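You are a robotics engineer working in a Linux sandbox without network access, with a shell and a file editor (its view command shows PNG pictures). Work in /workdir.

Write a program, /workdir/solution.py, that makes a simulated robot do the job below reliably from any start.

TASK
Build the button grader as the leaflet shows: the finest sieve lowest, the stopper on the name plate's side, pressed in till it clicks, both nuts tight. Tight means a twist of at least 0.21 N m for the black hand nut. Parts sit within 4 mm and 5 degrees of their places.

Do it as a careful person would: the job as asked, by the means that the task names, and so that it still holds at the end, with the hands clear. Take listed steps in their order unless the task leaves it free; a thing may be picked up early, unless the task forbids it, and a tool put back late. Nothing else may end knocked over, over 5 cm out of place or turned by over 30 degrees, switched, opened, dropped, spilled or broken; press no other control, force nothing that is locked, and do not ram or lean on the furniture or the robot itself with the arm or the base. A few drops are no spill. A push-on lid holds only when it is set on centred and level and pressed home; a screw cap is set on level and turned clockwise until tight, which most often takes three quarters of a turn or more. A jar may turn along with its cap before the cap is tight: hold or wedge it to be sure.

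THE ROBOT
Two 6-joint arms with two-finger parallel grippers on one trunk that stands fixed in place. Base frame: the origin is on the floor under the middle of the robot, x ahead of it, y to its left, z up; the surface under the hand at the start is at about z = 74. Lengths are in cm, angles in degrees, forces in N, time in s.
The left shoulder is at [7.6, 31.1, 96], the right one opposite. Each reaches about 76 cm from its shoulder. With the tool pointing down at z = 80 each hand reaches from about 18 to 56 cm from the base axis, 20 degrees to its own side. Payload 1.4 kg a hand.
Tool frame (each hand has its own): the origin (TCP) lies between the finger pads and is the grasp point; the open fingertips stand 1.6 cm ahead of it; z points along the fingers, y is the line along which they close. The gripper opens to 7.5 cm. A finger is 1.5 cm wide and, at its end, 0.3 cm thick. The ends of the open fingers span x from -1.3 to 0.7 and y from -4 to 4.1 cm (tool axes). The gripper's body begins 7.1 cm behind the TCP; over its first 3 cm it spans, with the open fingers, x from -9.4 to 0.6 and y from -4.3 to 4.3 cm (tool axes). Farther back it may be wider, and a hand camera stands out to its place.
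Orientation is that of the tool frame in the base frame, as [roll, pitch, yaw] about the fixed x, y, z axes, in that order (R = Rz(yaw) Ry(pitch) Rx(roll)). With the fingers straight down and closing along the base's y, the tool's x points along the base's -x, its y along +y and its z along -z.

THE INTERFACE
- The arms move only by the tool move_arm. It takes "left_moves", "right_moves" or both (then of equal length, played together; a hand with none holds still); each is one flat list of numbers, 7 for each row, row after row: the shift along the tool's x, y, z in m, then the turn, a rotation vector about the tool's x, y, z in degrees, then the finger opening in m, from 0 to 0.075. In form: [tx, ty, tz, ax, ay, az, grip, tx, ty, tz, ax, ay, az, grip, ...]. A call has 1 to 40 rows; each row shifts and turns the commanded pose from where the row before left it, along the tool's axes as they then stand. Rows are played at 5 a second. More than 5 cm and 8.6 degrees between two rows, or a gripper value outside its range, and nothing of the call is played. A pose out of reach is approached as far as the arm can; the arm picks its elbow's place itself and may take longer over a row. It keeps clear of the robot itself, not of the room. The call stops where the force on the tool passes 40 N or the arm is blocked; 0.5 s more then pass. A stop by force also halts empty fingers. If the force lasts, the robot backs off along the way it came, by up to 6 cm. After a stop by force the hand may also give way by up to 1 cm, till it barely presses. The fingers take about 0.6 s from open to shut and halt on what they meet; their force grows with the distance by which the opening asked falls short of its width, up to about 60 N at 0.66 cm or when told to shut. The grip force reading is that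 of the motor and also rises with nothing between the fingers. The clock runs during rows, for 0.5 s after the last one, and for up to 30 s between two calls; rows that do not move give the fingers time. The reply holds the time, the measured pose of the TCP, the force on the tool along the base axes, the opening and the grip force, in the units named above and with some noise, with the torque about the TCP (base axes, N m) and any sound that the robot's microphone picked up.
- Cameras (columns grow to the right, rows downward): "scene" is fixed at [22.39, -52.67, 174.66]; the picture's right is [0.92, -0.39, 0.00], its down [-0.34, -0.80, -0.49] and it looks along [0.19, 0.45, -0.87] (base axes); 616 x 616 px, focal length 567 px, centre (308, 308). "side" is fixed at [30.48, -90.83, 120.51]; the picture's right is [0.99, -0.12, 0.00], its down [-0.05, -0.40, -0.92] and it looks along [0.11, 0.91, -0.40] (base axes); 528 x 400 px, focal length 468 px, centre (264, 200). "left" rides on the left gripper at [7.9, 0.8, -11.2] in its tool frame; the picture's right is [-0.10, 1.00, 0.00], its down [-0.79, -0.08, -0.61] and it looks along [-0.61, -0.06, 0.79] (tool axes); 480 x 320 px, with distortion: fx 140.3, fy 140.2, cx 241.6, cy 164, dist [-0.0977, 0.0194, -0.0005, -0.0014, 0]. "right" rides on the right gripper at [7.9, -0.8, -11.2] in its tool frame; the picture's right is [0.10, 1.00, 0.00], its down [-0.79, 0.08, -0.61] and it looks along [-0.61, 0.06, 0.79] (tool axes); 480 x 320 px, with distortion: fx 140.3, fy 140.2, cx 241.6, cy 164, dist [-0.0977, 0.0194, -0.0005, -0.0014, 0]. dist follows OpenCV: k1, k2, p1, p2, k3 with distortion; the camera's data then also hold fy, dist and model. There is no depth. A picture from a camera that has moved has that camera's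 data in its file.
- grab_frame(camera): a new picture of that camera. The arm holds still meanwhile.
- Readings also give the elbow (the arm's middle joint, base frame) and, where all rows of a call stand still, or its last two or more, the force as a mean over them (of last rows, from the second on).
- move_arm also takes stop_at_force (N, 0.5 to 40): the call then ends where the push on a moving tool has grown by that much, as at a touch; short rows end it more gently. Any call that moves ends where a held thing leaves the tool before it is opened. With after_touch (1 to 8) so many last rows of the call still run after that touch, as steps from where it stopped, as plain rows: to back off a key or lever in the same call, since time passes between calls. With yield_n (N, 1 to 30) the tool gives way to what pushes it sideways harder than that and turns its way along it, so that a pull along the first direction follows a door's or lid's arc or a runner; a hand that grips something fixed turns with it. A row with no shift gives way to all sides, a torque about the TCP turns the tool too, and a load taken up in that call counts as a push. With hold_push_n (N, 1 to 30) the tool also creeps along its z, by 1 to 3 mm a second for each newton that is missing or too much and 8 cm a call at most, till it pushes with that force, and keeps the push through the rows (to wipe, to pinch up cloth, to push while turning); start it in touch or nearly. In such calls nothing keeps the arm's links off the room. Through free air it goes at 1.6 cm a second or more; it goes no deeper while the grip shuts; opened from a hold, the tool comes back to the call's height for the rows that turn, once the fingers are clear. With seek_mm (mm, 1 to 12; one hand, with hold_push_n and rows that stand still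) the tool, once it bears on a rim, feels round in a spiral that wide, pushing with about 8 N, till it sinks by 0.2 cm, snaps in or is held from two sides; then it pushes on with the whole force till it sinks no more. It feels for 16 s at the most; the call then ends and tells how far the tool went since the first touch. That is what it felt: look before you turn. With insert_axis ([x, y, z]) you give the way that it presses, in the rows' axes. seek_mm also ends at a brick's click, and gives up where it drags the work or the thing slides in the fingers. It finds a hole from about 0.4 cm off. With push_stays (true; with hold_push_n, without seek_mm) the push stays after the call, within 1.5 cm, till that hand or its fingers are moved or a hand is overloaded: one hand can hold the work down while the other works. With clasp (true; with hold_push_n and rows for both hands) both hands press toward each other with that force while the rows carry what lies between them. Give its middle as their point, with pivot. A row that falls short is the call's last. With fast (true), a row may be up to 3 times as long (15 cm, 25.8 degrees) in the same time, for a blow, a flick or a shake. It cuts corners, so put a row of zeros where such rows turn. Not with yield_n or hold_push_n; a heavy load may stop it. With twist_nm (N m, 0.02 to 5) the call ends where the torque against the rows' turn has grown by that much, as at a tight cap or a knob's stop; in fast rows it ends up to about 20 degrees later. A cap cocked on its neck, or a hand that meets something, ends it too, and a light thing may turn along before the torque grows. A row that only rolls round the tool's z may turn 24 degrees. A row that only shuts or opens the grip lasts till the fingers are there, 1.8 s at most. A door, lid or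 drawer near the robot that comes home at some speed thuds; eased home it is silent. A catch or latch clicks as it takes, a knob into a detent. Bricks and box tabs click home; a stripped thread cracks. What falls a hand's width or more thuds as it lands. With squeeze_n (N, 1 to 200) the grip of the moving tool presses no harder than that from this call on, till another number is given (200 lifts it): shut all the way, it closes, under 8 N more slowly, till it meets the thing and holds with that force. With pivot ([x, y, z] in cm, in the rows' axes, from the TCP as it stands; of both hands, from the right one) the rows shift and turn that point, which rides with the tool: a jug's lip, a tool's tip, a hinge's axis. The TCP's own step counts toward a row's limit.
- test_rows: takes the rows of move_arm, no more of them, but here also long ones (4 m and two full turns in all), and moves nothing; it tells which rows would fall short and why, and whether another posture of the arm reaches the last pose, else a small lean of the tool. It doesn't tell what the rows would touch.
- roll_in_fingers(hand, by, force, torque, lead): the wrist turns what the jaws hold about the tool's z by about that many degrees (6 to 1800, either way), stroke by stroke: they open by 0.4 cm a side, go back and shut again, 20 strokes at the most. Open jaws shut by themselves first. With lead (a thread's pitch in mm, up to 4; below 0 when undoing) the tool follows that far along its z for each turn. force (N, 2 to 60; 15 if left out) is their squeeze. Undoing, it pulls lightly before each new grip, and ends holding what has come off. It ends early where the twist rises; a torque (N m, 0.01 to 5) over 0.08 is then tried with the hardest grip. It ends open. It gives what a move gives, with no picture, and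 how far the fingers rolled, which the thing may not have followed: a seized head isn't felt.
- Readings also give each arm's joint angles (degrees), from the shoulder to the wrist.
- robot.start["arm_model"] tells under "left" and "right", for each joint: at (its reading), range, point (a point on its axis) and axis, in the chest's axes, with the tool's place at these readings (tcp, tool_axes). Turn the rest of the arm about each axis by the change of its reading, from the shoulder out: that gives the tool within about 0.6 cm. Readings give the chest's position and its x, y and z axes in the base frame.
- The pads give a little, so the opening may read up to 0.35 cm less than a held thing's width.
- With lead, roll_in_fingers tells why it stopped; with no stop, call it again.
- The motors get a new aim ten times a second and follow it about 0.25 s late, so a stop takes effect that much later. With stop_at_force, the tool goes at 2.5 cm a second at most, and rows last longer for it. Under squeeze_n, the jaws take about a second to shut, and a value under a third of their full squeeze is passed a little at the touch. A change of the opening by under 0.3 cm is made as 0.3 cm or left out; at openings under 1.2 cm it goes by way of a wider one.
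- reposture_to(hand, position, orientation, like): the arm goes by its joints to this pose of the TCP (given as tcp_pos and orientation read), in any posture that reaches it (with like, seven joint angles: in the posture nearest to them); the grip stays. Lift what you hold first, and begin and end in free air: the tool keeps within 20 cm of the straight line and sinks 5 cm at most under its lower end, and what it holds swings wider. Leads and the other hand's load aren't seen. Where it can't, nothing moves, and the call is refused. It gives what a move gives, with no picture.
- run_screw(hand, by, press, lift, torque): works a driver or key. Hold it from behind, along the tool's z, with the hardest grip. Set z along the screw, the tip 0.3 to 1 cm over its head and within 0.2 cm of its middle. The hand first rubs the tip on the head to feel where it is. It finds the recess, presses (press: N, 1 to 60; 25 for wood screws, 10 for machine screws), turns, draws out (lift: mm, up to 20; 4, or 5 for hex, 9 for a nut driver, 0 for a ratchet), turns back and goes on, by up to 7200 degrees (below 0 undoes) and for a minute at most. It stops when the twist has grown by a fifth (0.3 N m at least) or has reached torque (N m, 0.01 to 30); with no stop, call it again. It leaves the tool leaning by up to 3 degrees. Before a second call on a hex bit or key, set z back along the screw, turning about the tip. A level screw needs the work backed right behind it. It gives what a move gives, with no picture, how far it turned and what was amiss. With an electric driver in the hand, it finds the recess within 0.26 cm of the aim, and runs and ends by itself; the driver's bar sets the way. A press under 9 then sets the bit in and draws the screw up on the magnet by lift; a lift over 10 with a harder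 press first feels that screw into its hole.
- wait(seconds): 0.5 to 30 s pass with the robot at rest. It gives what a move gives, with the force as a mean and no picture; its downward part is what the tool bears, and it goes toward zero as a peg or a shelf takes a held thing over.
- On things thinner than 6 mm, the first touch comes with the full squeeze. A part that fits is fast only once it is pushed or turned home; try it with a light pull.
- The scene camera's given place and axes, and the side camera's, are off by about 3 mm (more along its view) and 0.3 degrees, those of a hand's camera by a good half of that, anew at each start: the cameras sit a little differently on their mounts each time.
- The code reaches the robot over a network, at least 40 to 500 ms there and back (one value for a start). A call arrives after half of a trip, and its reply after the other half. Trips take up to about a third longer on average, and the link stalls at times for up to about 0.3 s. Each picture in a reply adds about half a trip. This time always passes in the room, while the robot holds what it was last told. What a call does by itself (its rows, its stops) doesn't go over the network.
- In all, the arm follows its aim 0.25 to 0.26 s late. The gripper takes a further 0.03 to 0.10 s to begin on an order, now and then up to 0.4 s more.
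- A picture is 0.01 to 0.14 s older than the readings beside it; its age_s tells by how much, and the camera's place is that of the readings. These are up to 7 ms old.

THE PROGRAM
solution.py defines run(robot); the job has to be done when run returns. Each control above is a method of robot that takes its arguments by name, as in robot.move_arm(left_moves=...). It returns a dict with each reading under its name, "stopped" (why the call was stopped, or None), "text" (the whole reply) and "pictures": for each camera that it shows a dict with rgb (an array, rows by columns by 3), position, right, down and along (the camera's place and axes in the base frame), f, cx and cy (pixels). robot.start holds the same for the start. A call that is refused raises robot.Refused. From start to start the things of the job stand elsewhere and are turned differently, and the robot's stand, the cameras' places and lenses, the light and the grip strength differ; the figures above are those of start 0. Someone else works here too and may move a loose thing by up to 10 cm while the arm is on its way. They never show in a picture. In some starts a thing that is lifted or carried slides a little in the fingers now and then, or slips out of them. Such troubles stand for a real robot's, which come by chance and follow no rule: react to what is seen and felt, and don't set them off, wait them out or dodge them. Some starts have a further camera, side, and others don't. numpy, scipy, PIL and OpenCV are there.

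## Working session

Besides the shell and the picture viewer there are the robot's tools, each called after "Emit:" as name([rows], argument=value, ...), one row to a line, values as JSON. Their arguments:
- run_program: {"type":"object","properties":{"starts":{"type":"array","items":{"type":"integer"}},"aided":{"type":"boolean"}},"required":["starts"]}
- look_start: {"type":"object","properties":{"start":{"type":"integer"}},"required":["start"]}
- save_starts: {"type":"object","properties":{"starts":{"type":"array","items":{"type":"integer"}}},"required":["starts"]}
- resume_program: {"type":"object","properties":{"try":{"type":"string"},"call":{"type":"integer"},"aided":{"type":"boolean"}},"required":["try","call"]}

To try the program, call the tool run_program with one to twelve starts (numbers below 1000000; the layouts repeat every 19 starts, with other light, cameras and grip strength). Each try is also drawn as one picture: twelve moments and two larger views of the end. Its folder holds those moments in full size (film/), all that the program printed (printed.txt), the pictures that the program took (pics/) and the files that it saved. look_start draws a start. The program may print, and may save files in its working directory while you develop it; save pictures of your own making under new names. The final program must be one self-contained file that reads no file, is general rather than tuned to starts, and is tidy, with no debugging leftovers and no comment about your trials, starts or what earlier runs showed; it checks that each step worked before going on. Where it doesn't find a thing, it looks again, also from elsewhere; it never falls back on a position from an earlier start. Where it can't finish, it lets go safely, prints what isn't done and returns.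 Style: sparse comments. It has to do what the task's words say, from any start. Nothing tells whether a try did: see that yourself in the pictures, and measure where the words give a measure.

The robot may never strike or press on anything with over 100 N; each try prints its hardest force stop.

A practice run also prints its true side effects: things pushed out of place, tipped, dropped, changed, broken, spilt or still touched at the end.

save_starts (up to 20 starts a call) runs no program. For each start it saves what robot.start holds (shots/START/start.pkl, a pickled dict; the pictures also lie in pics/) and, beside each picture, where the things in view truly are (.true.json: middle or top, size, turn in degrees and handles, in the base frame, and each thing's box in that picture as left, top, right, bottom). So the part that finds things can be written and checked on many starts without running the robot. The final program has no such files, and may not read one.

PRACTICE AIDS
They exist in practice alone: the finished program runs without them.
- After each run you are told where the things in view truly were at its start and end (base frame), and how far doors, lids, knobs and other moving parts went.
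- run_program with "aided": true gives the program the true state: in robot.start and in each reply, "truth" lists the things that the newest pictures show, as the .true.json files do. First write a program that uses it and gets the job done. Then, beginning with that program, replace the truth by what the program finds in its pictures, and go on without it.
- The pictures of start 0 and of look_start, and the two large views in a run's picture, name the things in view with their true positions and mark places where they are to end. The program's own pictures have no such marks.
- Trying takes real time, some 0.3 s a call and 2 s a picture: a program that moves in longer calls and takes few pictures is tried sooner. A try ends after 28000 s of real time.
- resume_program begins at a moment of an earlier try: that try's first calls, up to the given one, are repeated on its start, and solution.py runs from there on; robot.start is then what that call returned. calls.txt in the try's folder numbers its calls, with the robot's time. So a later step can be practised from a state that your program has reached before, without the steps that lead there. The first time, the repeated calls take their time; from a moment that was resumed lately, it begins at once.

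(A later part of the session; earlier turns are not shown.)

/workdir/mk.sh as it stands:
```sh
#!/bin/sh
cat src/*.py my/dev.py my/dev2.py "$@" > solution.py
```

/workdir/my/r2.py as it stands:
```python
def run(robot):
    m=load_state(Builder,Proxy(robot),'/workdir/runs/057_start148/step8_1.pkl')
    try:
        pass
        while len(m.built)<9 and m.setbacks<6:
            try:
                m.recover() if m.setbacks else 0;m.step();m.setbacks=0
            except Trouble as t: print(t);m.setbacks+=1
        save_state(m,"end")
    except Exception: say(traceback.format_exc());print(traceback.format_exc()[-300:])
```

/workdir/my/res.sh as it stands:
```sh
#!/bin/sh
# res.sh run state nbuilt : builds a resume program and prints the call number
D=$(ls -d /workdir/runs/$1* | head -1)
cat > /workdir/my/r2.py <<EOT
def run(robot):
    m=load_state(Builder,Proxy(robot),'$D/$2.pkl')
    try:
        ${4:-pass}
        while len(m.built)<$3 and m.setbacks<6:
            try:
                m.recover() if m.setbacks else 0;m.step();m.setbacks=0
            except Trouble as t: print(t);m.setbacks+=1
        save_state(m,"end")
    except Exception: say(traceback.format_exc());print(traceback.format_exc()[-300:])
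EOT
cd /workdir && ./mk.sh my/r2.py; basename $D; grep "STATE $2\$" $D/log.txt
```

```bash
cd /workdir; export OMP_NUM_THREADS=1 OPENBLAS_NUM_THREADS=1; my/res.sh 045_start44 step7_1 8; cat my/r2.py; cat my/dev.py my/dev2.py; cat my/off.py
```

```text
045_start44
1013 #491 STATE step7_1
def run(robot):
    m=load_state(Builder,Proxy(robot),'/workdir/runs/045_start44/step7_1.pkl')
    try:
        pass
        while len(m.built)<8 and m.setbacks<6:
            try:
                m.recover() if m.setbacks else 0;m.step();m.setbacks=0
            except Trouble as t: print(t);m.setbacks+=1
        save_state(m,"end")
    except Exception: say(traceback.format_exc());print(traceback.format_exc()[-300:])

# ---- dev hooks
import pickle, time, traceback, os
np.set_printoptions(precision=2,suppress=True,linewidth=200)
LOG=open('log.txt','a',buffering=1);T0=time.time();CALLS=[0]
def say(*a): print('%4.0f #%d'%(time.time()-T0,CALLS[0]),*a,file=LOG)
def draw(e,k=2):
    im=cv2.resize(e.view.rgb[:,:,::-1].astype(np.uint8),None,fx=k,fy=k,interpolation=cv2.INTER_CUBIC)
    if len(e.owner):
        W=np.array([b.W for b in e.bodies])[e.owner];uv=e.view.project(np.einsum('nij,nj->ni',W[:,:3,:3],e.local)+W[:,:3,3])
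        for u,h in zip(uv,e.match): cv2.circle(im,tuple(int(round(((x+.5)*k-.5)*16)) for x in u),10,(0,255,0) if h>.5 else (0,255,255) if h>.15 else (0,0,255),-1,cv2.LINE_AA,4)
    return im
NAME={'grader base':'base','white catch pan':'white','wooden lid':'lid','cross bar':'bar','rubber buffer':'buffer','orange stopper':'stopper','black hand nut':'nut'}
class Proxy:
    def __init__(s,r): s.r=r;s.start=r.start;s.Refused=r.Refused;s.truth=None
    def __getattr__(s,n):
        f=getattr(s.r,n)
        def g(**k):
            CALLS[0]+=1;o=f(**k)
            if o.get('truth'): s.truth=o['truth']
            if o.get('stopped'): say('STOPPED',o['stopped'])
            for l in o.get('text','').split('\n'):
                if n!='grab_frame' and not l.startswith(('clock','left_','right_','chest','left joints','right joints')): say('TEXT',l)
            return o
        return g
_look=World.look
def look(s,*n,**k):
    r=_look(s,*n,**k)
    if s.things and s.table is not None:
        for name,e in zip(n,s.belief.edges): cv2.imwrite('o%04d_%s.jpg'%(CALLS[0],name),draw(e),[cv2.IMWRITE_JPEG_QUALITY,88])
    return r
World.look=look
def true_rel(m,kind,near=None):
    """true centre of a thing in the true base's frame, yaw against the base, tilt"""
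    tr=m.robot.truth or [];T=[t for t in tr if NAME.get(t['name'],t['name'].split()[0])==kind and 'box' not in t['name']]
    b=[t for t in tr if t['name']=='grader base']
    if b: m.tb=flat(*b[0]['centre'][:2],TABLE,b[0]['yaw'])
    if not T or not hasattr(m,'tb'): return None
    t=min(T,key=lambda t:norm(np.array(t['centre'])-near)) if near is not None else T[0]
    return apply(inv(m.tb),t['centre']),round(wrap(t['yaw']-yaw_of(m.tb)),1),t.get('tilt')
def save_state(m,name):
    r=m.robot;m.robot=m.world.robot=None;v=m.world.views;m.world.views=v[-2:];e=m.belief.edges;m.belief.edges=None
    ids={id(s):k for k,s in SHAPES.items()}
    class P(pickle.Pickler):
        def persistent_id(s,o):
            if id(o) in ids: return ('shape',ids[id(o)])
            if isinstance(o,type) and globals().get(o.__name__) is o and o.__module__==Body.__module__: return ('class',o.__name__)
        def reducer_override(s,o):
            if type(o).__module__==Body.__module__ and not isinstance(o,(type,tuple)) and hasattr(o,'__dict__'): return (object.__new__,(type(o),),o.__dict__)
            return NotImplemented
    try: P(open(name+'.pkl','wb')).dump((CALLS[0],m.__dict__))
    except Exception as x: say('save failed',x)
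    m.robot=m.world.robot=r;m.world.views=v;m.belief.edges=e;say('STATE',name)
def load_state(cls,robot,path):
    class U(pickle.Unpickler):
        def persistent_load(s,p): return SHAPES[p[1]] if p[0]=='shape' else globals()[p[1]]
    m=object.__new__(cls);CALLS[0],d=U(open(path,'rb')).load();m.__dict__.update(d);m.robot=m.world.robot=robot
    for a in m.arms.values(): a.__dict__.setdefault("trail",np.zeros((0,6)));a.__dict__.setdefault("adrift",False)
    return m
def wrapm(cls,name,before=None,after=None):
    f=getattr(cls,name)
    def g(s,*a,**k):
        if before: before(s,*a,**k)
        r=f(s,*a,**k)
        if after: after(s,r,*a,**k)
        return r
    setattr(cls,name,g)
def xy(T): return np.r_[T[:2,3],yaw_of(T)].round(1)
def tr(s,th):
    t=true_rel(s,th.kind,th.W[:3,3]+(0,0,th.shape.middle[2]))
    return '' if t is None else 'TRUE %s %s %s'%(t[0]-(0,0,th.shape.middle[2]),t[1],t[2])
def a_sight(s,r,arm,th,sigma,*c):
    rel=untwist(inv(s.base.W)@th.W) if th is not s.base else xy(th.W)
    say('  sight',th.kind,r.round(),'rel',rel,tr(s,th) if th is not s.base else xy(getattr(s,'tb',np.eye(4))),'hand' if arm.held is th else '', untwist(s.T0@th.T) if arm.held is th and hasattr(s,'T0') else '')
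    if th is s.base: true_rel(s,'base')
wrapm(Handler,'sight',None,a_sight)
def b_pick(s,th,m): s.T0=m.place.T;say('pick',th.kind,xy(th.W),m.arm.name,'%.1f'%m.cost,m.pick.family)
wrapm(Handler,'pick',b_pick)
wrapm(Handler,'set_down',lambda s,a,W:say('set_down',xy(W)))
wrapm(Handler,'enter',lambda s,a,W:say('enter'),lambda s,r,a,W:(say('entered'),save_state(s,'in%d'%len(s.built))))
wrapm(Handler,'let_go',lambda s,a,p:say('let_go'))
wrapm(Handler,'best_detour',None,lambda s,r,*a:say('detour',a[0].kind,'%.1f'%r[0]))
wrapm(Hauler,'plan_pulls',None,lambda s,r,b:say('pulls',PULLS[r[0]].round().tolist(),r[1][0],r[1][-1],s.top_cost(r[1][[0,-1]])))
wrapm(Hauler,'pull',None,lambda s,r,p,w:say('pulled',r,'wanted',w[-1],'got',xy(s.base.W)))
wrapm(Builder,'step',lambda s:(save_state(s,'step%d'%len(s.built)+('_%d'%s.setbacks if s.setbacks else '')),say('==',(SEATS+[('end',)])[len(s.built)][0])))
wrapm(Builder,'turn',None,lambda s,r,a,n,g,x,y,*p,**k:k.get('free') or say('  turn %.0f %.0f'%(x,y),a.torque,'lag',a.lag-a.lead[:,0],'h %.2f'%(n.W[2,3]-97.7)))
wrapm(Mover,'grip',None,lambda s,r,a,o,*k:o or say('  width',a.width))
wrapm(Handler,'check_hold',None,lambda s,r,arm,*a,**k:a_sight(s,r,arm,arm.held,0))
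wrapm(Handler,'wiggle',lambda s,*a:say('wiggle'))
wrapm(Handler,'nest',lambda s,a,W:say('nest'),lambda s,r,a,W:say('nested'))
def b_reach(s,*a,**k): s.c0=CALLS[0]
def a_reach(s,r,arm,T,*a,**k): say('    reach',CALLS[0]-s.c0,'err',(arm.hand.W-T)[:3,3],'lead',*arm.lead.T)
wrapm(Mover,'reach',b_reach,a_reach)
def show_stack(s):
    t={x['name'].split()[0]:x for x in (s.robot.truth or []) if 'box' not in x['name']}
    if 'grader' not in t: return
    b=t['grader'];W=flat(*b['centre'][:2],TABLE,b['yaw']);n=[{'lid':'wooden'}.get(x.kind,x.kind) for x in s.built if x.kind in TRAYS+('lid',)]
    say('  stack true',xy(W),*[apply(inv(W),t[k]['centre'])[:2].round(1) for k in n if k in t],'est',*[(x.T[:2,3]-s.middle()).round(2) for x in s.built[:7]])
wrapm(Hauler,'pull',None,lambda s,*a:show_stack(s))
wrapm(Handler,'centre',lambda s,*a:show_stack(s),lambda s,*a:show_stack(s))
wrapm(Handler,'centre',lambda s,*a:save_state(s,"cen%d"%CALLS[0]))
def all_true(s):
    s.robot.grab_frame(camera='scene')
    say('  truth',*['%s %s %s/%s;'%(t['name'].split()[-1] if 'sieve' not in t['name'] else t['name'].split()[0],np.round(t['centre'],1).tolist(),t['yaw'],t.get('tilt')) for t in (s.robot.truth or []) if 'box' not in t['name'] and (t.get('tilt') or 0)>4])
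_init=Trouble.__init__
def _t(s,*a): say('TROUBLE',*a);Exception.__init__(s,*a)
Trouble.__init__=_t
wrapm(Builder,'recover',lambda s:(save_state(s,'rec%d'%CALLS[0]),say('recover')))
wrapm(World,'search',None,lambda s,r,k,*c:say('search',[x for x in KIT if len(s.all(x))<KIT[x]]))
wrapm(World,'free_fit',None,lambda s,r,k,*a:say('free_fit',k,'%.1f'%r.score,xy(r.thing.W),'z %.1f lean %.0f'%(r.thing.W[2,3],lean_of(r.thing.W))))
wrapm(Builder,'true_up',lambda s:show_stack(s),lambda s,r:show_stack(s))
wrapm(Hauler,'set_aside',lambda s,t,w:say('set_aside',t.kind))
def b_wd(s,arm,height=3.2): s.wd=arm.place
def a_wd(s,r,arm,height=3.2):
    d=arm.place-s.wd
    if d[2]<height-0.7 or abs(d[4])>2.2: say('WITHDRAW',height,d,'slack %.1f'%slack(arm.linkage.q))
wrapm(Handler,'withdraw',b_wd,a_wd)
def b_tv(s,arm,T,opening=None): s.tv=(CALLS[0],arm.place,arm.width)
def a_tv(s,r,arm,T,opening=None):
    if CALLS[0]-s.tv[0]>1 and opening is not None: say('TRAVEL calls',CALLS[0]-s.tv[0],'from',s.tv[1],s.tv[2],'to',opening)
    if norm((arm.hand.W-T)[:3,3])>1.5: say('TRAVEL off',(arm.hand.W-T)[:3,3],'slack %.1f'%slack(arm.linkage.q))
wrapm(Mover,'travel',b_tv,a_tv)
wrapm(Handler,'set_upright',lambda s,t:say('set_upright',t.kind,untwist(t.W)))
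import pickle,time,sys,glob,json
for f in sorted(glob.glob('/workdir/src/*.py')): exec(compile(open(f).read(),f,'exec'))
np.set_printoptions(precision=2,suppress=True,linewidth=170)
NAME={'grader base':'base','white catch pan':'white','wooden lid':'lid','cross bar':'bar','rubber buffer':'buffer','orange stopper':'stopper','black hand nut':'nut'}
def true_things(truths):
    o={}
    for truth in truths:
      for t in truth:
        k=NAME.get(t['name'],t['name'].split()[0])
        if k in SHAPES and 'box' not in t['name']: o[(k,tuple(t['centre']))]=Body(flat(*t['centre'][:2],TABLE,t['yaw']),None,k)
    return list(o.values())
def draw(e,k=2):
    im=cv2.resize(e.view.rgb[:,:,::-1].astype(np.uint8),None,fx=k,fy=k,interpolation=cv2.INTER_CUBIC)
    if len(e.owner):
      W=np.array([b.W for b in e.bodies])[e.owner];uv=e.view.project(np.einsum('nij,nj->ni',W[:,:3,:3],e.local)+W[:,:3,3])
      for u,h in zip(uv,e.match):
        cv2.circle(im,tuple(int(round(((x+.5)*k-.5)*16)) for x in u),12,(0,255,0) if h>.5 else (0,255,255) if h>.15 else (0,0,255),-1,cv2.LINE_AA,4)
    return im
def load(k,run='007'): return pickle.load(open('/workdir/runs/%s_start%d/log.pkl'%(run,k),'rb'))
def truth_builder(k):
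    class Rb: start=pickle.load(open('/workdir/shots/%d/start.pkl'%k,'rb'))
    m=Builder(Rb);w=m.world;tr=[json.load(open(f)) for f in glob.glob('/workdir/shots/%d/pics/*.true.json'%k)]
    w.things=true_things([t if isinstance(t,list) else t['things'] for t in tr])
    for b in w.things: w.belief.reset(b,FLAT)
    m.base=w.all('base')[0]
    return m
def load_state(path):
    class U(pickle.Unpickler):
        def persistent_load(s,p): return SHAPES[p[1]] if p[0]=='shape' else globals()[p[1]]
    m=object.__new__(Builder);n,d=U(open(path,'rb')).load();m.__dict__.update(d)
    for a in m.arms.values(): a.__dict__.setdefault("failed",[]);a.__dict__.setdefault("trail",np.zeros((0,6)));a.__dict__.setdefault("adrift",False)
    return m
def xy(T): return np.r_[T[:2,3],yaw_of(T)].round(1)
from PIL import Image
def picture(run,call,cam):
    calls=[int(l.split()[0]) for l in open('/workdir/runs/%s/calls.txt'%run) if 'grab_frame' in l]
    files=sorted((f for f in glob.glob('/workdir/runs/%s/pics/*.png'%run) if '/000_' not in f),key=lambda f:int(f.split('/')[-1].split('_')[0]))
    f=files[calls.index(call)][:-4];assert f.endswith(cam),f
    p=json.load(open(f+'.json'));p['rgb']=np.array(Image.open(f+'.png').convert('RGB'));return p
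def put_arm(m,run,call,cam,width=None):
    """sets the arm to where it stood for that picture"""
    a=m.arms[cam];C=pose((7.9,0.8*a.side,-11.2),np.eye(3))
    st=pickle.load(open('/workdir/shots/0/start.pkl','rb'));C=inv(read_pose(st,cam))@camera_pose(st['pictures'][cam])
    T=camera_pose(picture(run,call,cam))@inv(C)
    a.read({cam+'_tcp_pos':T[:3,3],cam+'_orientation':Rotation.from_matrix(T[:3,:3]).as_euler('xyz',degrees=True),cam+'_gripper_width':width or a.width,cam+'_torque':[0,0,0]})
def fake_look(m,run,call,cam,width=None):
    if cam in m.arms: put_arm(m,run,call,cam,width)
    class R:
        def grab_frame(camera): return {'pictures':{cam:picture(run,call,cam)}}
    m.world.robot=R
    return m.world.look(cam)
def frames_of(run):
    calls=[int(l.split()[0]) for l in open('/workdir/runs/%s/calls.txt'%run) if 'grab_frame' in l]
    files=sorted((f for f in glob.glob('/workdir/runs/%s/pics/*.png'%run) if '/000_' not in f),key=lambda f:int(f.split('/')[-1].split('_')[0]))
    return [(c,f.split('_')[-1][:-4]) for c,f in zip(calls,files)]
```

Emit:
resume_program(try="045_start44", call=491, aided=true)

```text
start 44: the program ran to its end; ended at 1537 s after 319 calls; force stops 0; side effects: gr stopper is still touched; picture: runs/062_start44/film.png
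truly, at the start (base frame, cm): grader base middle [60.4, 9.6, 86.4], turned 39.0 degrees; white catch pan middle [57.1, 53.2, 75.5], turned 156.0 degrees; red sieve middle [64.6, -16.1, 75.5], turned -109.0 degrees; yellow sieve middle [42.1, 33.9, 75.5], turned -82.0 degrees; green sieve middle [53.9, -37.1, 75.5], turned 13.0 degrees; blue sieve middle [40.3, 51.3, 75.5], turned -67.0 degrees; black sieve middle [46.8, -10.7, 75.5], turned -88.0 degrees; wooden lid middle [68.7, 36.5, 75.5], turned -161.0 degrees; cross bar middle [44.3, 11.4, 74.6], turned -90.0 degrees; rubber buffer middle [48.3, -22.4, 74.5], turned 13.0 degrees; rubber buffer middle [41.7, -41.8, 74.5], turned 48.0 degrees; orange stopper middle [36.8, 7.8, 75.1], turned -19.0 degrees; black hand nut middle [38.7, -30.5, 74.8], turned -170.0 degrees; black hand nut middle [37.8, -21.7, 74.8], turned 4.0 degrees
truly, at the end (base frame, cm): 
the stopper lay on its side and was turned back
a move was stopped: stopped in row 3 (left hand): the arm was blocked; the commanded pose is now the measured one
the stopper does not sit in its place
a move was stopped: stopped in row 3 (left hand): the arm was blocked (hand on something outside); the commanded pose is now the measured one
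a move was stopped: stopped in row 3 (right hand): the arm was blocked (hand on something outside); the commanded pose is now the measured one
```

```bash
cd /workdir; grep -v "reach" runs/062_start44/log.txt | cut -c1-220 | head -150
```

```text
 334 #491 STATE rec491
 334 #491 recover
 334 #491 STATE step7_1
 334 #491 == stopper
 341 #494 free_fit stopper 1.8 [  37.9   20.2 -135.1] z 75.5 lean 84
 341 #494 search []
 342 #494 set_upright stopper [  37.85   20.22   75.47   38.95  -94.57 -105.39]
 342 #494 pick stopper [  37.9   20.2 -135.1] left 1.3 50
 346 #497   sight stopper [45. 42.] rel [ 16.94  11.58   1.48  30.6  104.3  112.69]   
 349 #501   sight stopper [45. 43.] rel [ 16.9   11.53   1.49  31.29 105.29 111.54]   
 350 #504   width 2.69
 351 #505   sight stopper [21. 18.] rel [ 16.62  11.18   1.37  31.15 105.76 111.47]   
 353 #507   sight stopper [21. 19.] rel [ 16.66  10.65   5.86  30.58 106.27 110.49]  hand [-0.07 -0.21 -0.56 -0.17  0.58  0.02]
 358 #510   sight stopper [35. 28.] rel [ 24.62  14.14   3.62   1.95  33.12 170.87]  hand [-0.09 -0.2  -0.41 -0.43  0.3   0.02]
 359 #511 let_go
 360 #513 TROUBLE the stopper lay on its side and was turned back
 360 #513 STATE rec513
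 360 #513 recover
 362 #516 STATE step7_2
 362 #516 == stopper
 365 #519 search []
 365 #519 pick stopper [37.2 28.   0. ] left 6.2 30
 367 #521   sight stopper [41. 30.] rel [24.34 14.31  0.02  0.1  -0.06 43.92]   
 369 #523   sight stopper [48. 33.] rel [24.34 14.29  0.02  0.1  -0.07 43.92]   
 371 #528   width 2.65
 371 #529   sight stopper [33. 20.] rel [24.39 14.35  0.03  0.09 -0.09 43.92]   
 373 #531   sight stopper [34. 22.] rel [24.45 14.13  4.03 -1.27 -0.63 43.91]  hand [ 0.07 -0.05 -0.03 -1.05 -0.38 -0.07]
 373 #531 enter
 385 #535   sight stopper [46. 29.] rel [-0.31 -3.27 21.34 -2.31  0.28 -0.17]  hand [ 0.07 -0.09 -0.06 -2.39 -0.8  -0.07]
 389 #541   sight stopper [21. 14.] rel [-0.16 -2.94 19.96 -1.09 -0.45 -0.15]  hand [ 0.08 -0.1  -0.05 -3.11 -0.7  -0.07]
 391 #544   sight stopper [23. 15.] rel [-0.16 -3.07 20.02 -1.81  0.07  0.86]  hand [ 0.08 -0.1  -0.04 -3.53 -0.42 -0.09]
 395 #550   sight stopper [20. 14.] rel [-0.22 -3.14 19.86 -2.43  0.41  1.1 ]  hand [ 0.09 -0.1  -0.04 -3.9  -0.3  -0.09]
 398 #555   sight stopper [24. 15.] rel [-0.26 -3.21 20.11 -3.08  0.53  1.16]  hand [ 0.09 -0.09 -0.04 -4.26 -0.33 -0.09]
 401 #557   sight stopper [20. 15.] rel [-0.27 -3.27 19.64 -3.04  0.43  1.01]  hand [ 0.09 -0.1  -0.04 -4.47 -0.25 -0.09]
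 401 #557 wiggle
 407 #559   sight stopper [18. 12.] rel [-0.13 -2.9  19.64 -1.36  0.36  0.22]  hand [ 0.09 -0.1  -0.02 -4.83 -0.27 -0.09]
 415 #567   sight stopper [30. 17.] rel [-0.25 -3.1  19.64 -1.87  0.69 -0.03]  hand [ 0.08 -0.13 -0.03 -5.03 -0.33 -0.09]
 421 #574   sight stopper [31. 17.] rel [-0.21 -3.09 19.66 -1.96  0.35 -0.42]  hand [ 0.08 -0.15 -0.02 -5.24 -0.41 -0.09]
 427 #581   sight stopper [34. 21.] rel [-0.24 -3.29 19.83 -3.35  0.81 -1.53]  hand [ 0.08 -0.16 -0.04 -5.68 -0.05 -0.11]
 432 #588   sight stopper [31. 19.] rel [-0.22 -3.22 19.71 -3.44  1.06 -1.11]  hand [ 0.08 -0.17 -0.04 -5.99  0.14 -0.12]
 435 #590   sight stopper [20. 14.] rel [-0.32 -3.46 19.6  -3.81  1.25 -1.11]  hand [ 0.08 -0.18 -0.04 -6.17  0.24 -0.12]
 435 #590 wiggle
 441 #592   sight stopper [19. 11.] rel [-0.27 -3.39 19.54 -2.87  1.24  0.75]  hand [ 0.08 -0.18 -0.01 -6.23  0.24 -0.12]
 449 #601   sight stopper [28. 16.] rel [ 0.04 -2.89 19.61 -2.4   0.69  0.07]  hand [ 0.08 -0.18 -0.02 -6.4   0.15 -0.12]
 455 #608   sight stopper [29. 17.] rel [ 0.05 -2.87 19.61 -2.64  0.46 -1.42]  hand [ 0.08 -0.19 -0.03 -6.69  0.13 -0.12]
 462 #615   sight stopper [30. 18.] rel [ 0.06 -2.88 19.61 -3.07  0.57 -1.05]  hand [ 0.07 -0.2  -0.03 -6.86  0.03 -0.11]
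 469 #622   sight stopper [30. 16.] rel [ 0.03 -2.87 19.61 -3.03  0.6  -1.85]  hand [ 0.07 -0.2  -0.02 -7.05  0.   -0.11]
 472 #624   sight stopper [19. 12.] rel [ 0.02 -2.92 19.6  -3.1   0.77 -1.38]  hand [ 0.07 -0.2  -0.02 -7.17  0.09 -0.11]
 472 #624 wiggle
 477 #626   sight stopper [19. 11.] rel [ 0.07 -2.96 19.5  -2.6  -0.42  0.3 ]  hand [ 0.07 -0.2  -0.01 -7.26  0.1  -0.11]
 486 #635   sight stopper [28. 19.] rel [ 0.11 -2.86 19.59 -2.88  0.8   0.34]  hand [ 0.08 -0.21 -0.02 -7.34  0.03 -0.11]
 492 #642   sight stopper [29. 19.] rel [ 0.12 -2.82 19.6  -2.85  1.45  1.44]  hand [ 0.08 -0.21 -0.03 -7.53  0.06 -0.11]
 498 #649   sight stopper [30. 18.] rel [ 0.11 -2.66 19.59 -2.39  1.67  0.19]  hand [ 0.08 -0.22 -0.03 -7.67  0.2  -0.12]
 505 #656   sight stopper [30. 19.] rel [ 0.1  -2.57 19.59 -2.44  1.85 -0.25]  hand [ 0.08 -0.22 -0.03 -8.07  0.4  -0.13]
 507 #658   sight stopper [19. 15.] rel [ 0.09 -2.54 19.56 -2.58  1.95 -1.87]  hand [ 0.08 -0.23 -0.03 -8.41  0.65 -0.15]
 507 #658 wiggle
 513 #660   sight stopper [19. 15.] rel [ 0.08 -2.68 19.47 -3.01  1.02  0.38]  hand [ 0.08 -0.24 -0.04 -8.74  0.97 -0.17]
 521 #669   sight stopper [28. 16.] rel [ 0.1  -2.62 19.53 -3.66  1.42 -0.38]  hand [ 0.08 -0.24 -0.04 -8.98  1.24 -0.19]
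 528 #677   sight stopper [26. 18.] rel [ 0.14 -2.58 19.51 -3.57  1.62  0.87]  hand [ 0.08 -0.24 -0.04 -9.08  1.34 -0.2 ]
 536 #685   sight stopper [25. 17.] rel [ 0.16 -2.52 19.53 -3.46  1.6   0.12]  hand [ 0.08 -0.24 -0.04 -9.04  1.38 -0.2 ]
 542 #692   sight stopper [25. 17.] rel [ 0.2  -2.42 19.54 -3.07  1.24 -2.48]  hand [ 0.08 -0.24 -0.03 -9.01  1.45 -0.21]
 545 #694   sight stopper [19. 16.] rel [ 0.2  -2.44 19.53 -3.06  1.07 -3.3 ]  hand [ 0.08 -0.24 -0.02 -8.97  1.41 -0.2 ]
 545 #694 wiggle
 550 #696   sight stopper [19. 16.] rel [ 0.18 -2.62 19.47 -3.05  1.   -0.11]  hand [ 0.08 -0.25 -0.03 -9.05  1.54 -0.21]
 559 #705   sight stopper [24. 18.] rel [ 0.23 -2.49 19.5  -3.01  1.25  0.12]  hand [ 0.08 -0.25 -0.03 -9.04  1.57 -0.22]
 567 #713   sight stopper [23. 17.] rel [ 0.24 -2.41 19.54 -2.84  1.77  1.1 ]  hand [ 0.08 -0.25 -0.03 -8.94  1.69 -0.23]
 575 #721   sight stopper [22. 17.] rel [ 0.22 -2.41 19.53 -2.76  1.32  1.37]  hand [ 0.09 -0.25 -0.02 -8.92  1.67 -0.22]
 583 #729   sight stopper [22. 16.] rel [ 0.19 -2.41 19.52 -2.62  1.46  1.12]  hand [ 0.09 -0.25 -0.02 -8.88  1.68 -0.23]
 586 #731   sight stopper [18. 16.] rel [ 0.18 -2.41 19.54 -2.55  1.76  0.2 ]  hand [ 0.09 -0.25 -0.02 -8.82  1.7  -0.23]
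 586 #731 wiggle
 591 #733   sight stopper [18. 13.] rel [ 0.09 -2.54 19.43 -2.51  0.99 -0.05]  hand [ 0.09 -0.25 -0.02 -8.97  1.78 -0.23]
 591 #733 entered
 591 #733 STATE in7
 593 #735   sight stopper [19.  9.] rel [-0.07 -2.97 19.28 -2.51  1.13  0.1 ]  hand [-0.04 -0.61 -0.06 -8.93  1.83 -0.24]
 596 #738 STOPPED stopped in row 3 (left hand): the arm was blocked; the commanded pose is now the measured one
 596 #738 TEXT stops so far: 1
 596 #738 TEXT stopped in row 3 (left hand): the arm was blocked; the commanded pose is now the measured one
 596 #738 TROUBLE a move was stopped: stopped in row 3 (left hand): the arm was blocked; the commanded pose is now the measured one
 596 #738 STATE rec738
 596 #738 recover
 596 #738 let_go
 597 #739 TEXT stops so far: 1
 598 #740 TEXT stops so far: 1
 598 #740 WITHDRAW 1 [ 0.87 -0.76  2.71  0.77  7.44 -1.92] slack 3.0
 600 #742 TEXT stops so far: 1
 601 #743 TEXT stops so far: 1
 601 #744 TEXT stops so far: 1
 601 #744 STATE step7_3
 601 #744 == stopper
 603 #745 TEXT stops so far: 1
 603 #746   sight stopper [43. 25.] rel [ 0.05 -2.88 18.9  -2.24  0.94 -0.12]   
 604 #747 TEXT stops so far: 1
 604 #748 TEXT stops so far: 1
 605 #749 TEXT stops so far: 1
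 606 #750 TEXT stops so far: 1
 606 #751 TEXT stops so far: 1
 607 #752 TEXT stops so far: 1
 608 #753 TEXT stops so far: 1
 609 #754 TEXT stops so far: 1
 610 #755 TEXT stops so far: 1
 610 #756 TEXT stops so far: 1
 611 #757 TEXT stops so far: 1
 612 #758 TEXT stops so far: 1
 613 #759 TEXT stops so far: 1
 614 #760 TEXT stops so far: 1
 615 #761 TEXT stops so far: 1
 616 #762 TEXT stops so far: 1
 617 #763 TEXT stops so far: 1
 620 #764 TEXT stops so far: 1
 621 #765 TEXT stops so far: 1
 623 #767   sight stopper [73. 34.] rel [ 0.04 -2.87 18.97 -2.32  0.86 -0.12]   
 623 #767 TROUBLE the stopper does not sit in its place
 623 #767 STATE rec767
 623 #767 recover
 624 #768 TEXT stops so far: 1
 626 #770 TEXT stops so far: 1
 626 #770 STATE step7_4
 626 #770 == stopper
 628 #771 TEXT stops so far: 1
 629 #772   sight stopper [36. 26.] rel [-0.1  -2.96 19.27 -2.56  0.94 -0.12]   
 630 #773 TEXT stops so far: 1
 631 #774 TEXT stops so far: 1
 632 #775 TEXT stops so far: 1
 632 #776 TEXT stops so far: 1
 633 #777 TEXT stops so far: 1
 634 #778 TEXT stops so far: 1
 635 #779 TEXT stops so far: 1
 636 #780 TEXT stops so far: 1
 636 #781 TEXT stops so far: 1
 637 #782 TEXT stops so far: 1
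 638 #783 TEXT stops so far: 1
 640 #784 TEXT stops so far: 1
 641 #785 TEXT stops so far: 1
 642 #786 TEXT stops so far: 1
 643 #787 TEXT stops so far: 1
 644 #788 STOPPED stopped in row 3 (left hand): the arm was blocked (hand on something outside); the commanded pose is now the measured one
 644 #788 TEXT stops so far: 2
 644 #788 TEXT stopped in row 3 (left hand): the arm was blocked (hand on something outside); the commanded pose is now the measured one
 644 #788 TROUBLE a move was stopped: stopped in row 3 (left hand): the arm was blocked (hand on something outside); the commanded pose is now the measured one
 644 #788 STATE rec788
 644 #788 recover
 645 #789 TEXT stops so far: 2
 645 #789 WITHDRAW 1 [-0.39  0.24  0.21 -0.   -1.28 -0.07] slack 17.8
 648 #791 TEXT stops so far: 2
 648 #791 TRAVEL off [-0.15  0.76  1.31] slack 5.0
 648 #792 TEXT stops so far: 2
 649 #793 TEXT stops so far: 2
 649 #793 STATE step7_5
 649 #793 == stopper
 650 #794 TEXT stops so far: 2
```

View /workdir/runs/062_start44/film.png

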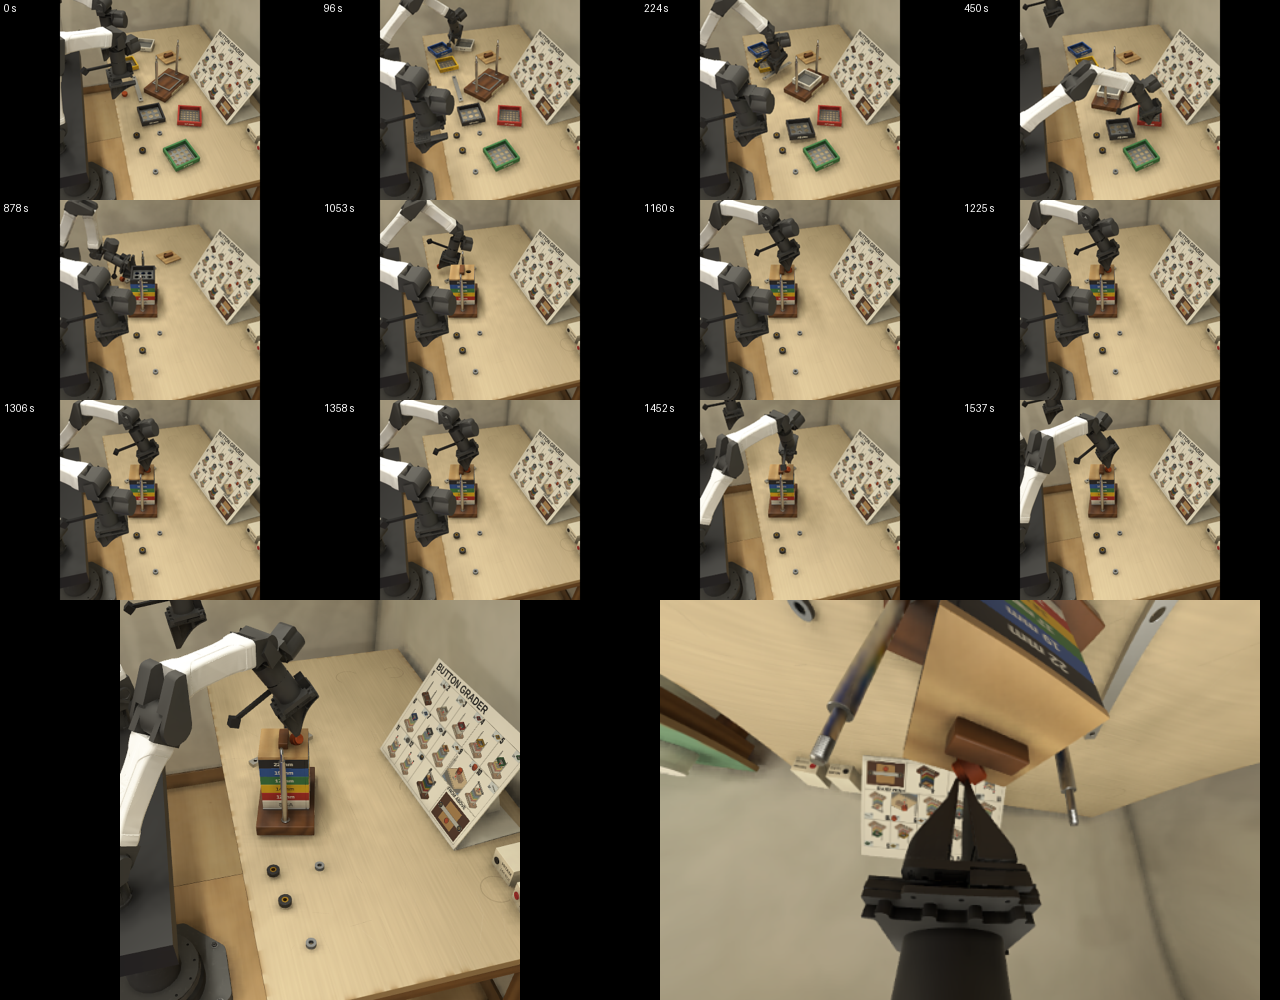

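```bash
cd /workdir/runs/062_start44; ls o05[0-4]* o049*; cat ../../my/show.py; python3 - <<'E'
import cv2,numpy as np,glob
fs=['o0497_left.jpg','o0501_left.jpg','o0505_left.jpg','o0507_left.jpg','o0510_left.jpg','o0521_left.jpg','o0523_left.jpg','o0531_left.jpg','o0541_left.jpg']
ims=[]
for f in fs:
    im=cv2.imread(f)
    if im is None: print('no',f); continue
    ims.append(cv2.resize(im[200:420,360:600],None,fx=1.8,fy=1.8,interpolation=cv2.INTER_CUBIC))
while len(ims)%3: ims.append(ims[0]*0)
cv2.imwrite('/workdir/my/a.png',np.vstack([np.hstack(ims[i:i+3]) for i in range(0,len(ims),3)]))
E
```

```text
o0494_left.jpg
o0494_right.jpg
o0494_scene.jpg
o0497_left.jpg
o0497_scene.jpg
o0501_left.jpg
o0501_scene.jpg
o0505_left.jpg
o0507_left.jpg
o0510_left.jpg
o0510_scene.jpg
o0515_left.jpg
o0519_left.jpg
o0519_right.jpg
o0519_scene.jpg
o0521_left.jpg
o0523_left.jpg
o0529_left.jpg
o0531_left.jpg
o0535_left.jpg
o0535_scene.jpg
o0541_left.jpg
o0544_left.jpg
import sys,cv2,numpy as np
# usage: show.py out scale cols files...
out,k,cols=sys.argv[1],float(sys.argv[2]),int(sys.argv[3])
ims=[]
for f in sys.argv[4:]:
    box=None
    if ':' in f: f,b=f.split(':');box=list(map(int,b.split(',')))
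    im=cv2.imread(f)
    if box: im=im[box[1]:box[3],box[0]:box[2]]
    im=cv2.resize(im,None,fx=k,fy=k,interpolation=cv2.INTER_CUBIC if k>=1 else cv2.INTER_AREA)
    cv2.putText(im,f.split('/')[-1][:-4],(4,16),0,.55,(0,255,255),1);ims.append(im)
H=max(i.shape[0] for i in ims);W=max(i.shape[1] for i in ims)
rows=(len(ims)+cols-1)//cols
c=np.zeros((H*rows,W*cols,3),np.uint8)
for n,i in enumerate(ims): c[n//cols*H:n//cols*H+i.shape[0],n%cols*W:n%cols*W+i.shape[1]]=i
cv2.imwrite(out,c)
```

View /workdir/my/a.png

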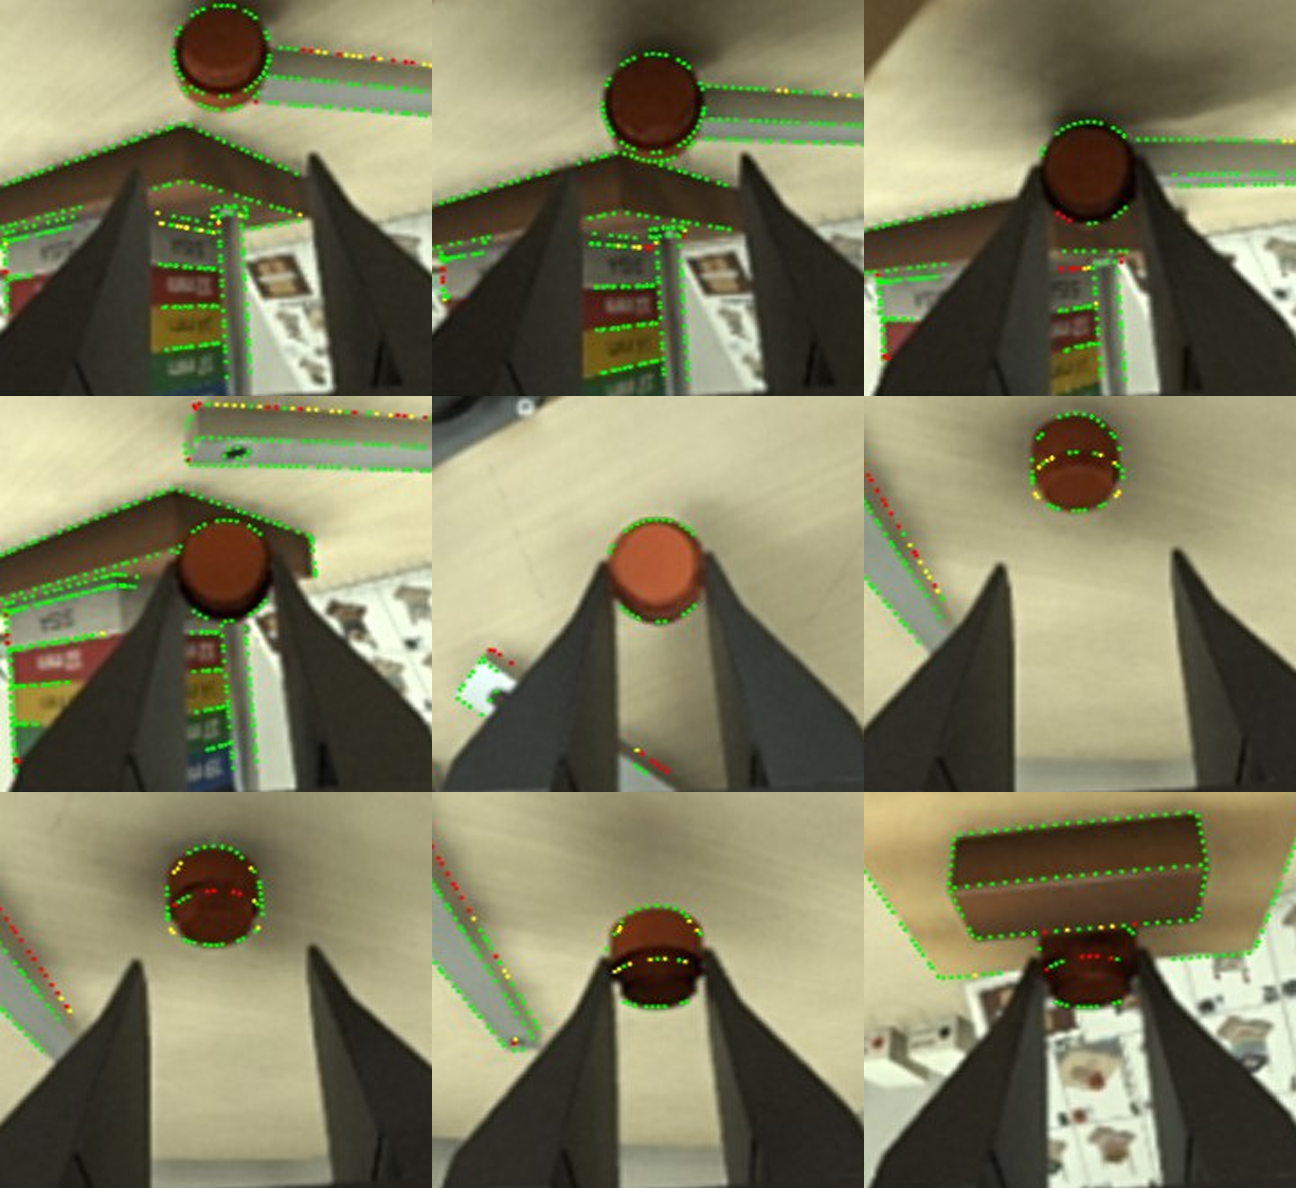

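```bash
cd /workdir/runs/062_start44; python3 - <<'E'
import cv2,numpy as np,glob
fs=['o0494_left.jpg','o0494_right.jpg','o0494_scene.jpg','o0497_scene.jpg']
ims=[cv2.resize(cv2.imread(f),(640,640 if 'scene' in f else 427)) for f in fs]
cv2.imwrite('/workdir/my/a.png',np.vstack([np.hstack(ims[:2]),np.hstack(ims[2:])]))
E
head -5 calls.txt; ls pics | head; grep -c . calls.txt; grep -h "width" ../057_start14[6-9]/log.txt | sort -k4 | awk '{print $4}' | uniq -c | tr '\n' ';'
```

```text
1 0.2 s grab_frame
2 6.1 s move_arm
3 9.6 s move_arm
4 10.9 s move_arm
5 11.2 s grab_frame
543_scene.json
543_scene.png
544_left.json
544_left.png
545_right.json
545_right.png
547_left.json
547_left.png
548_scene.json
548_scene.png
810
     17 0.72;      5 0.73;      3 0.74;      3 1.36;      2 1.37;      4 1.38;      2 1.39;      1 1.92;      1 1.94;      1 1.99;      2 2.01;      1 2.05;      2 2.12;      2 2.13;      3 2.15;      1 2.68;      2 2.69;      2 2.7;      1 2.81;      1 2.85;      1 2.86;      5 2.89;      1 5.92;      1 5.93;      1 5.95;
```

View /workdir/my/a.png

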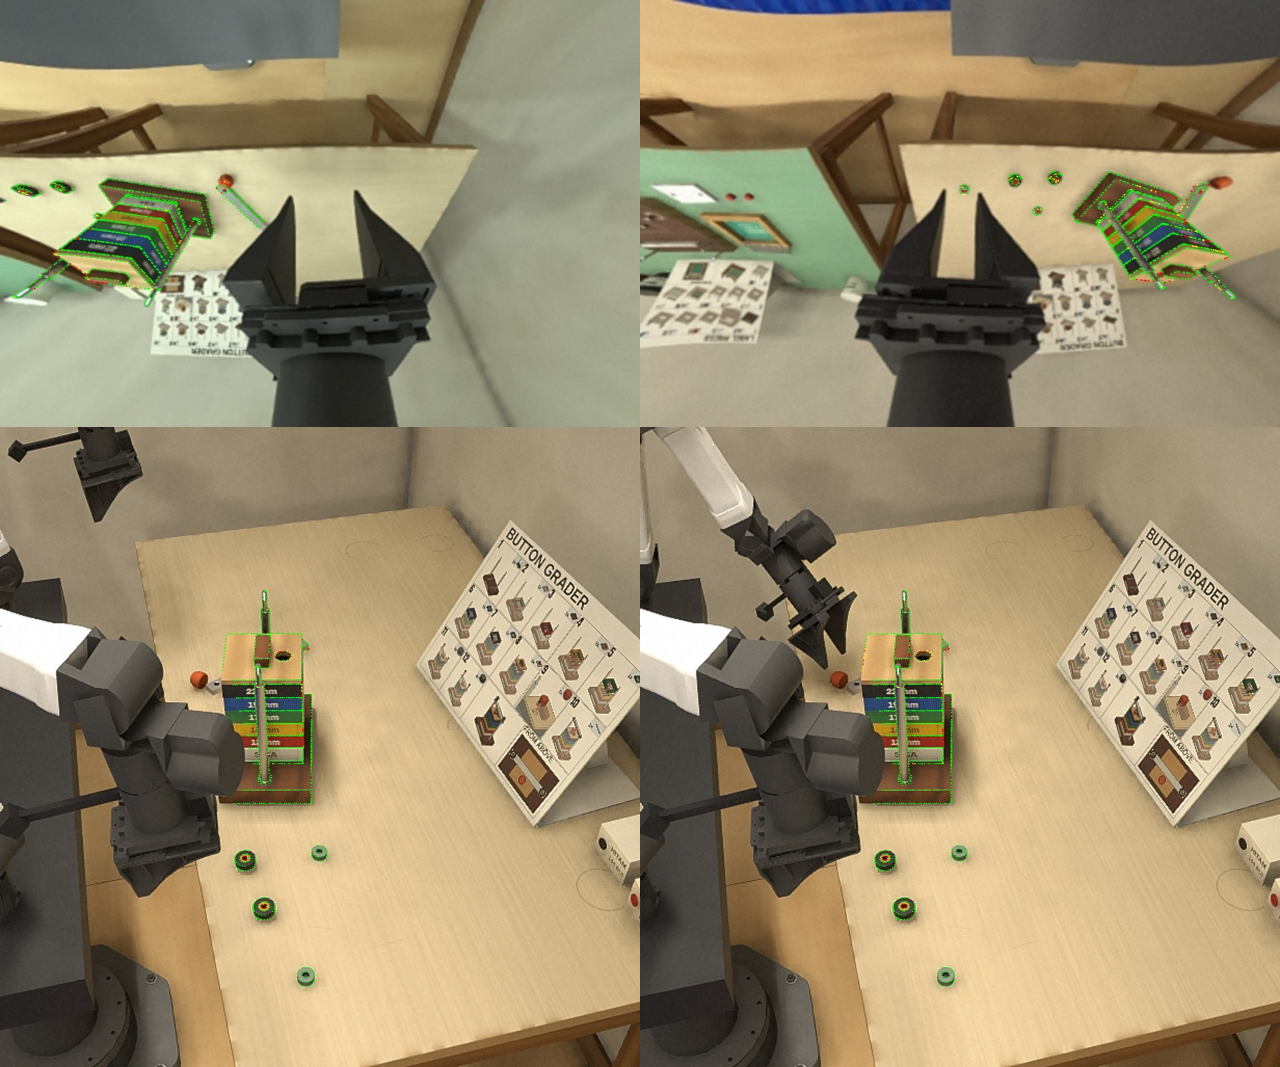

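```bash
cd /workdir/runs; for d in 04[0-9]_* 05[0-7]_*; do if [ -f $d/log.txt ]; then awk -v d=$d '/ == /{k=$4} / pick /{p=$4; ph="lift"} / (enter|nest)$/{ph="carry"} /set_down/{ph="setdown"} /STOPPED.*held thing left/{print d,p,ph,$2}' $d/log.txt; fi; done | tee /workdir/my/drops.txt | awk '{print $2,$3}' | sort | uniq -c; ls -d 04[0-9]_* 05[0-7]_* | wc -l; cat /workdir/my/drops.txt | tr '\n' ';'; echo; cat 053_*/printed.txt 054_*/printed.txt | sort | uniq -c | sort -rn | cut -c1-200
```

```text
      2 bar carry
      2 bar lift
      2 bar setdown
      1 black carry
      1 green lift
      2 lid carry
      1 white carry
      2 white lift
143
045_start43 white carry #154;045_start44 bar setdown #203;045_start47 bar lift #356;045_start48 lid carry #362;049_start76 white lift #44;051_start87 bar lift #470;051_start94 bar setdown #224;051_start95 lid carry #327;052_start102 green lift #165;052_start102 black carry #250;052_start99 white lift #39;057_start148 bar carry #406;057_start156 bar carry #413;
     23 The button grader is built.
      4 Setback: the stopper is not where it was
      3 Setback: the red is not where it was
      2 Setback: the green is not where it was
      2 Setback: the bar is not where it was
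      1 Stopped: cannot find the stopper
      1 Setback: the stopper was not gripped
      1 Setback: the stopper does not sit in its place
      1 Setback: the red would not go in
      1 Setback: the nut is not where it was
      1 Setback: the buffer is not where it was
      1 Setback: the black is not where it was
      1 Setback: cannot find the stopper
      1 Setback: a move was stopped: stopped in row 8 (right hand): the held thing left the tool; the commanded pose is now the measured one
      1 Setback: a move was stopped: stopped in row 6 (right hand): the held thing left the tool; the commanded pose is now the measured one
      1 Setback: a move was stopped: stopped in row 6 (left hand): the held thing left the tool; the commanded pose is now the measured one
      1 Setback: a move was stopped: stopped in row 16 (left hand): the held thing left the tool; the commanded pose is now the measured one
      1 Setback: a move was stopped: stopped in row 10 (left hand): the held thing left the tool; the commanded pose is now the measured one
      1 Not done: fitting stopper, bar, buffer, buffer, nut, nut
```

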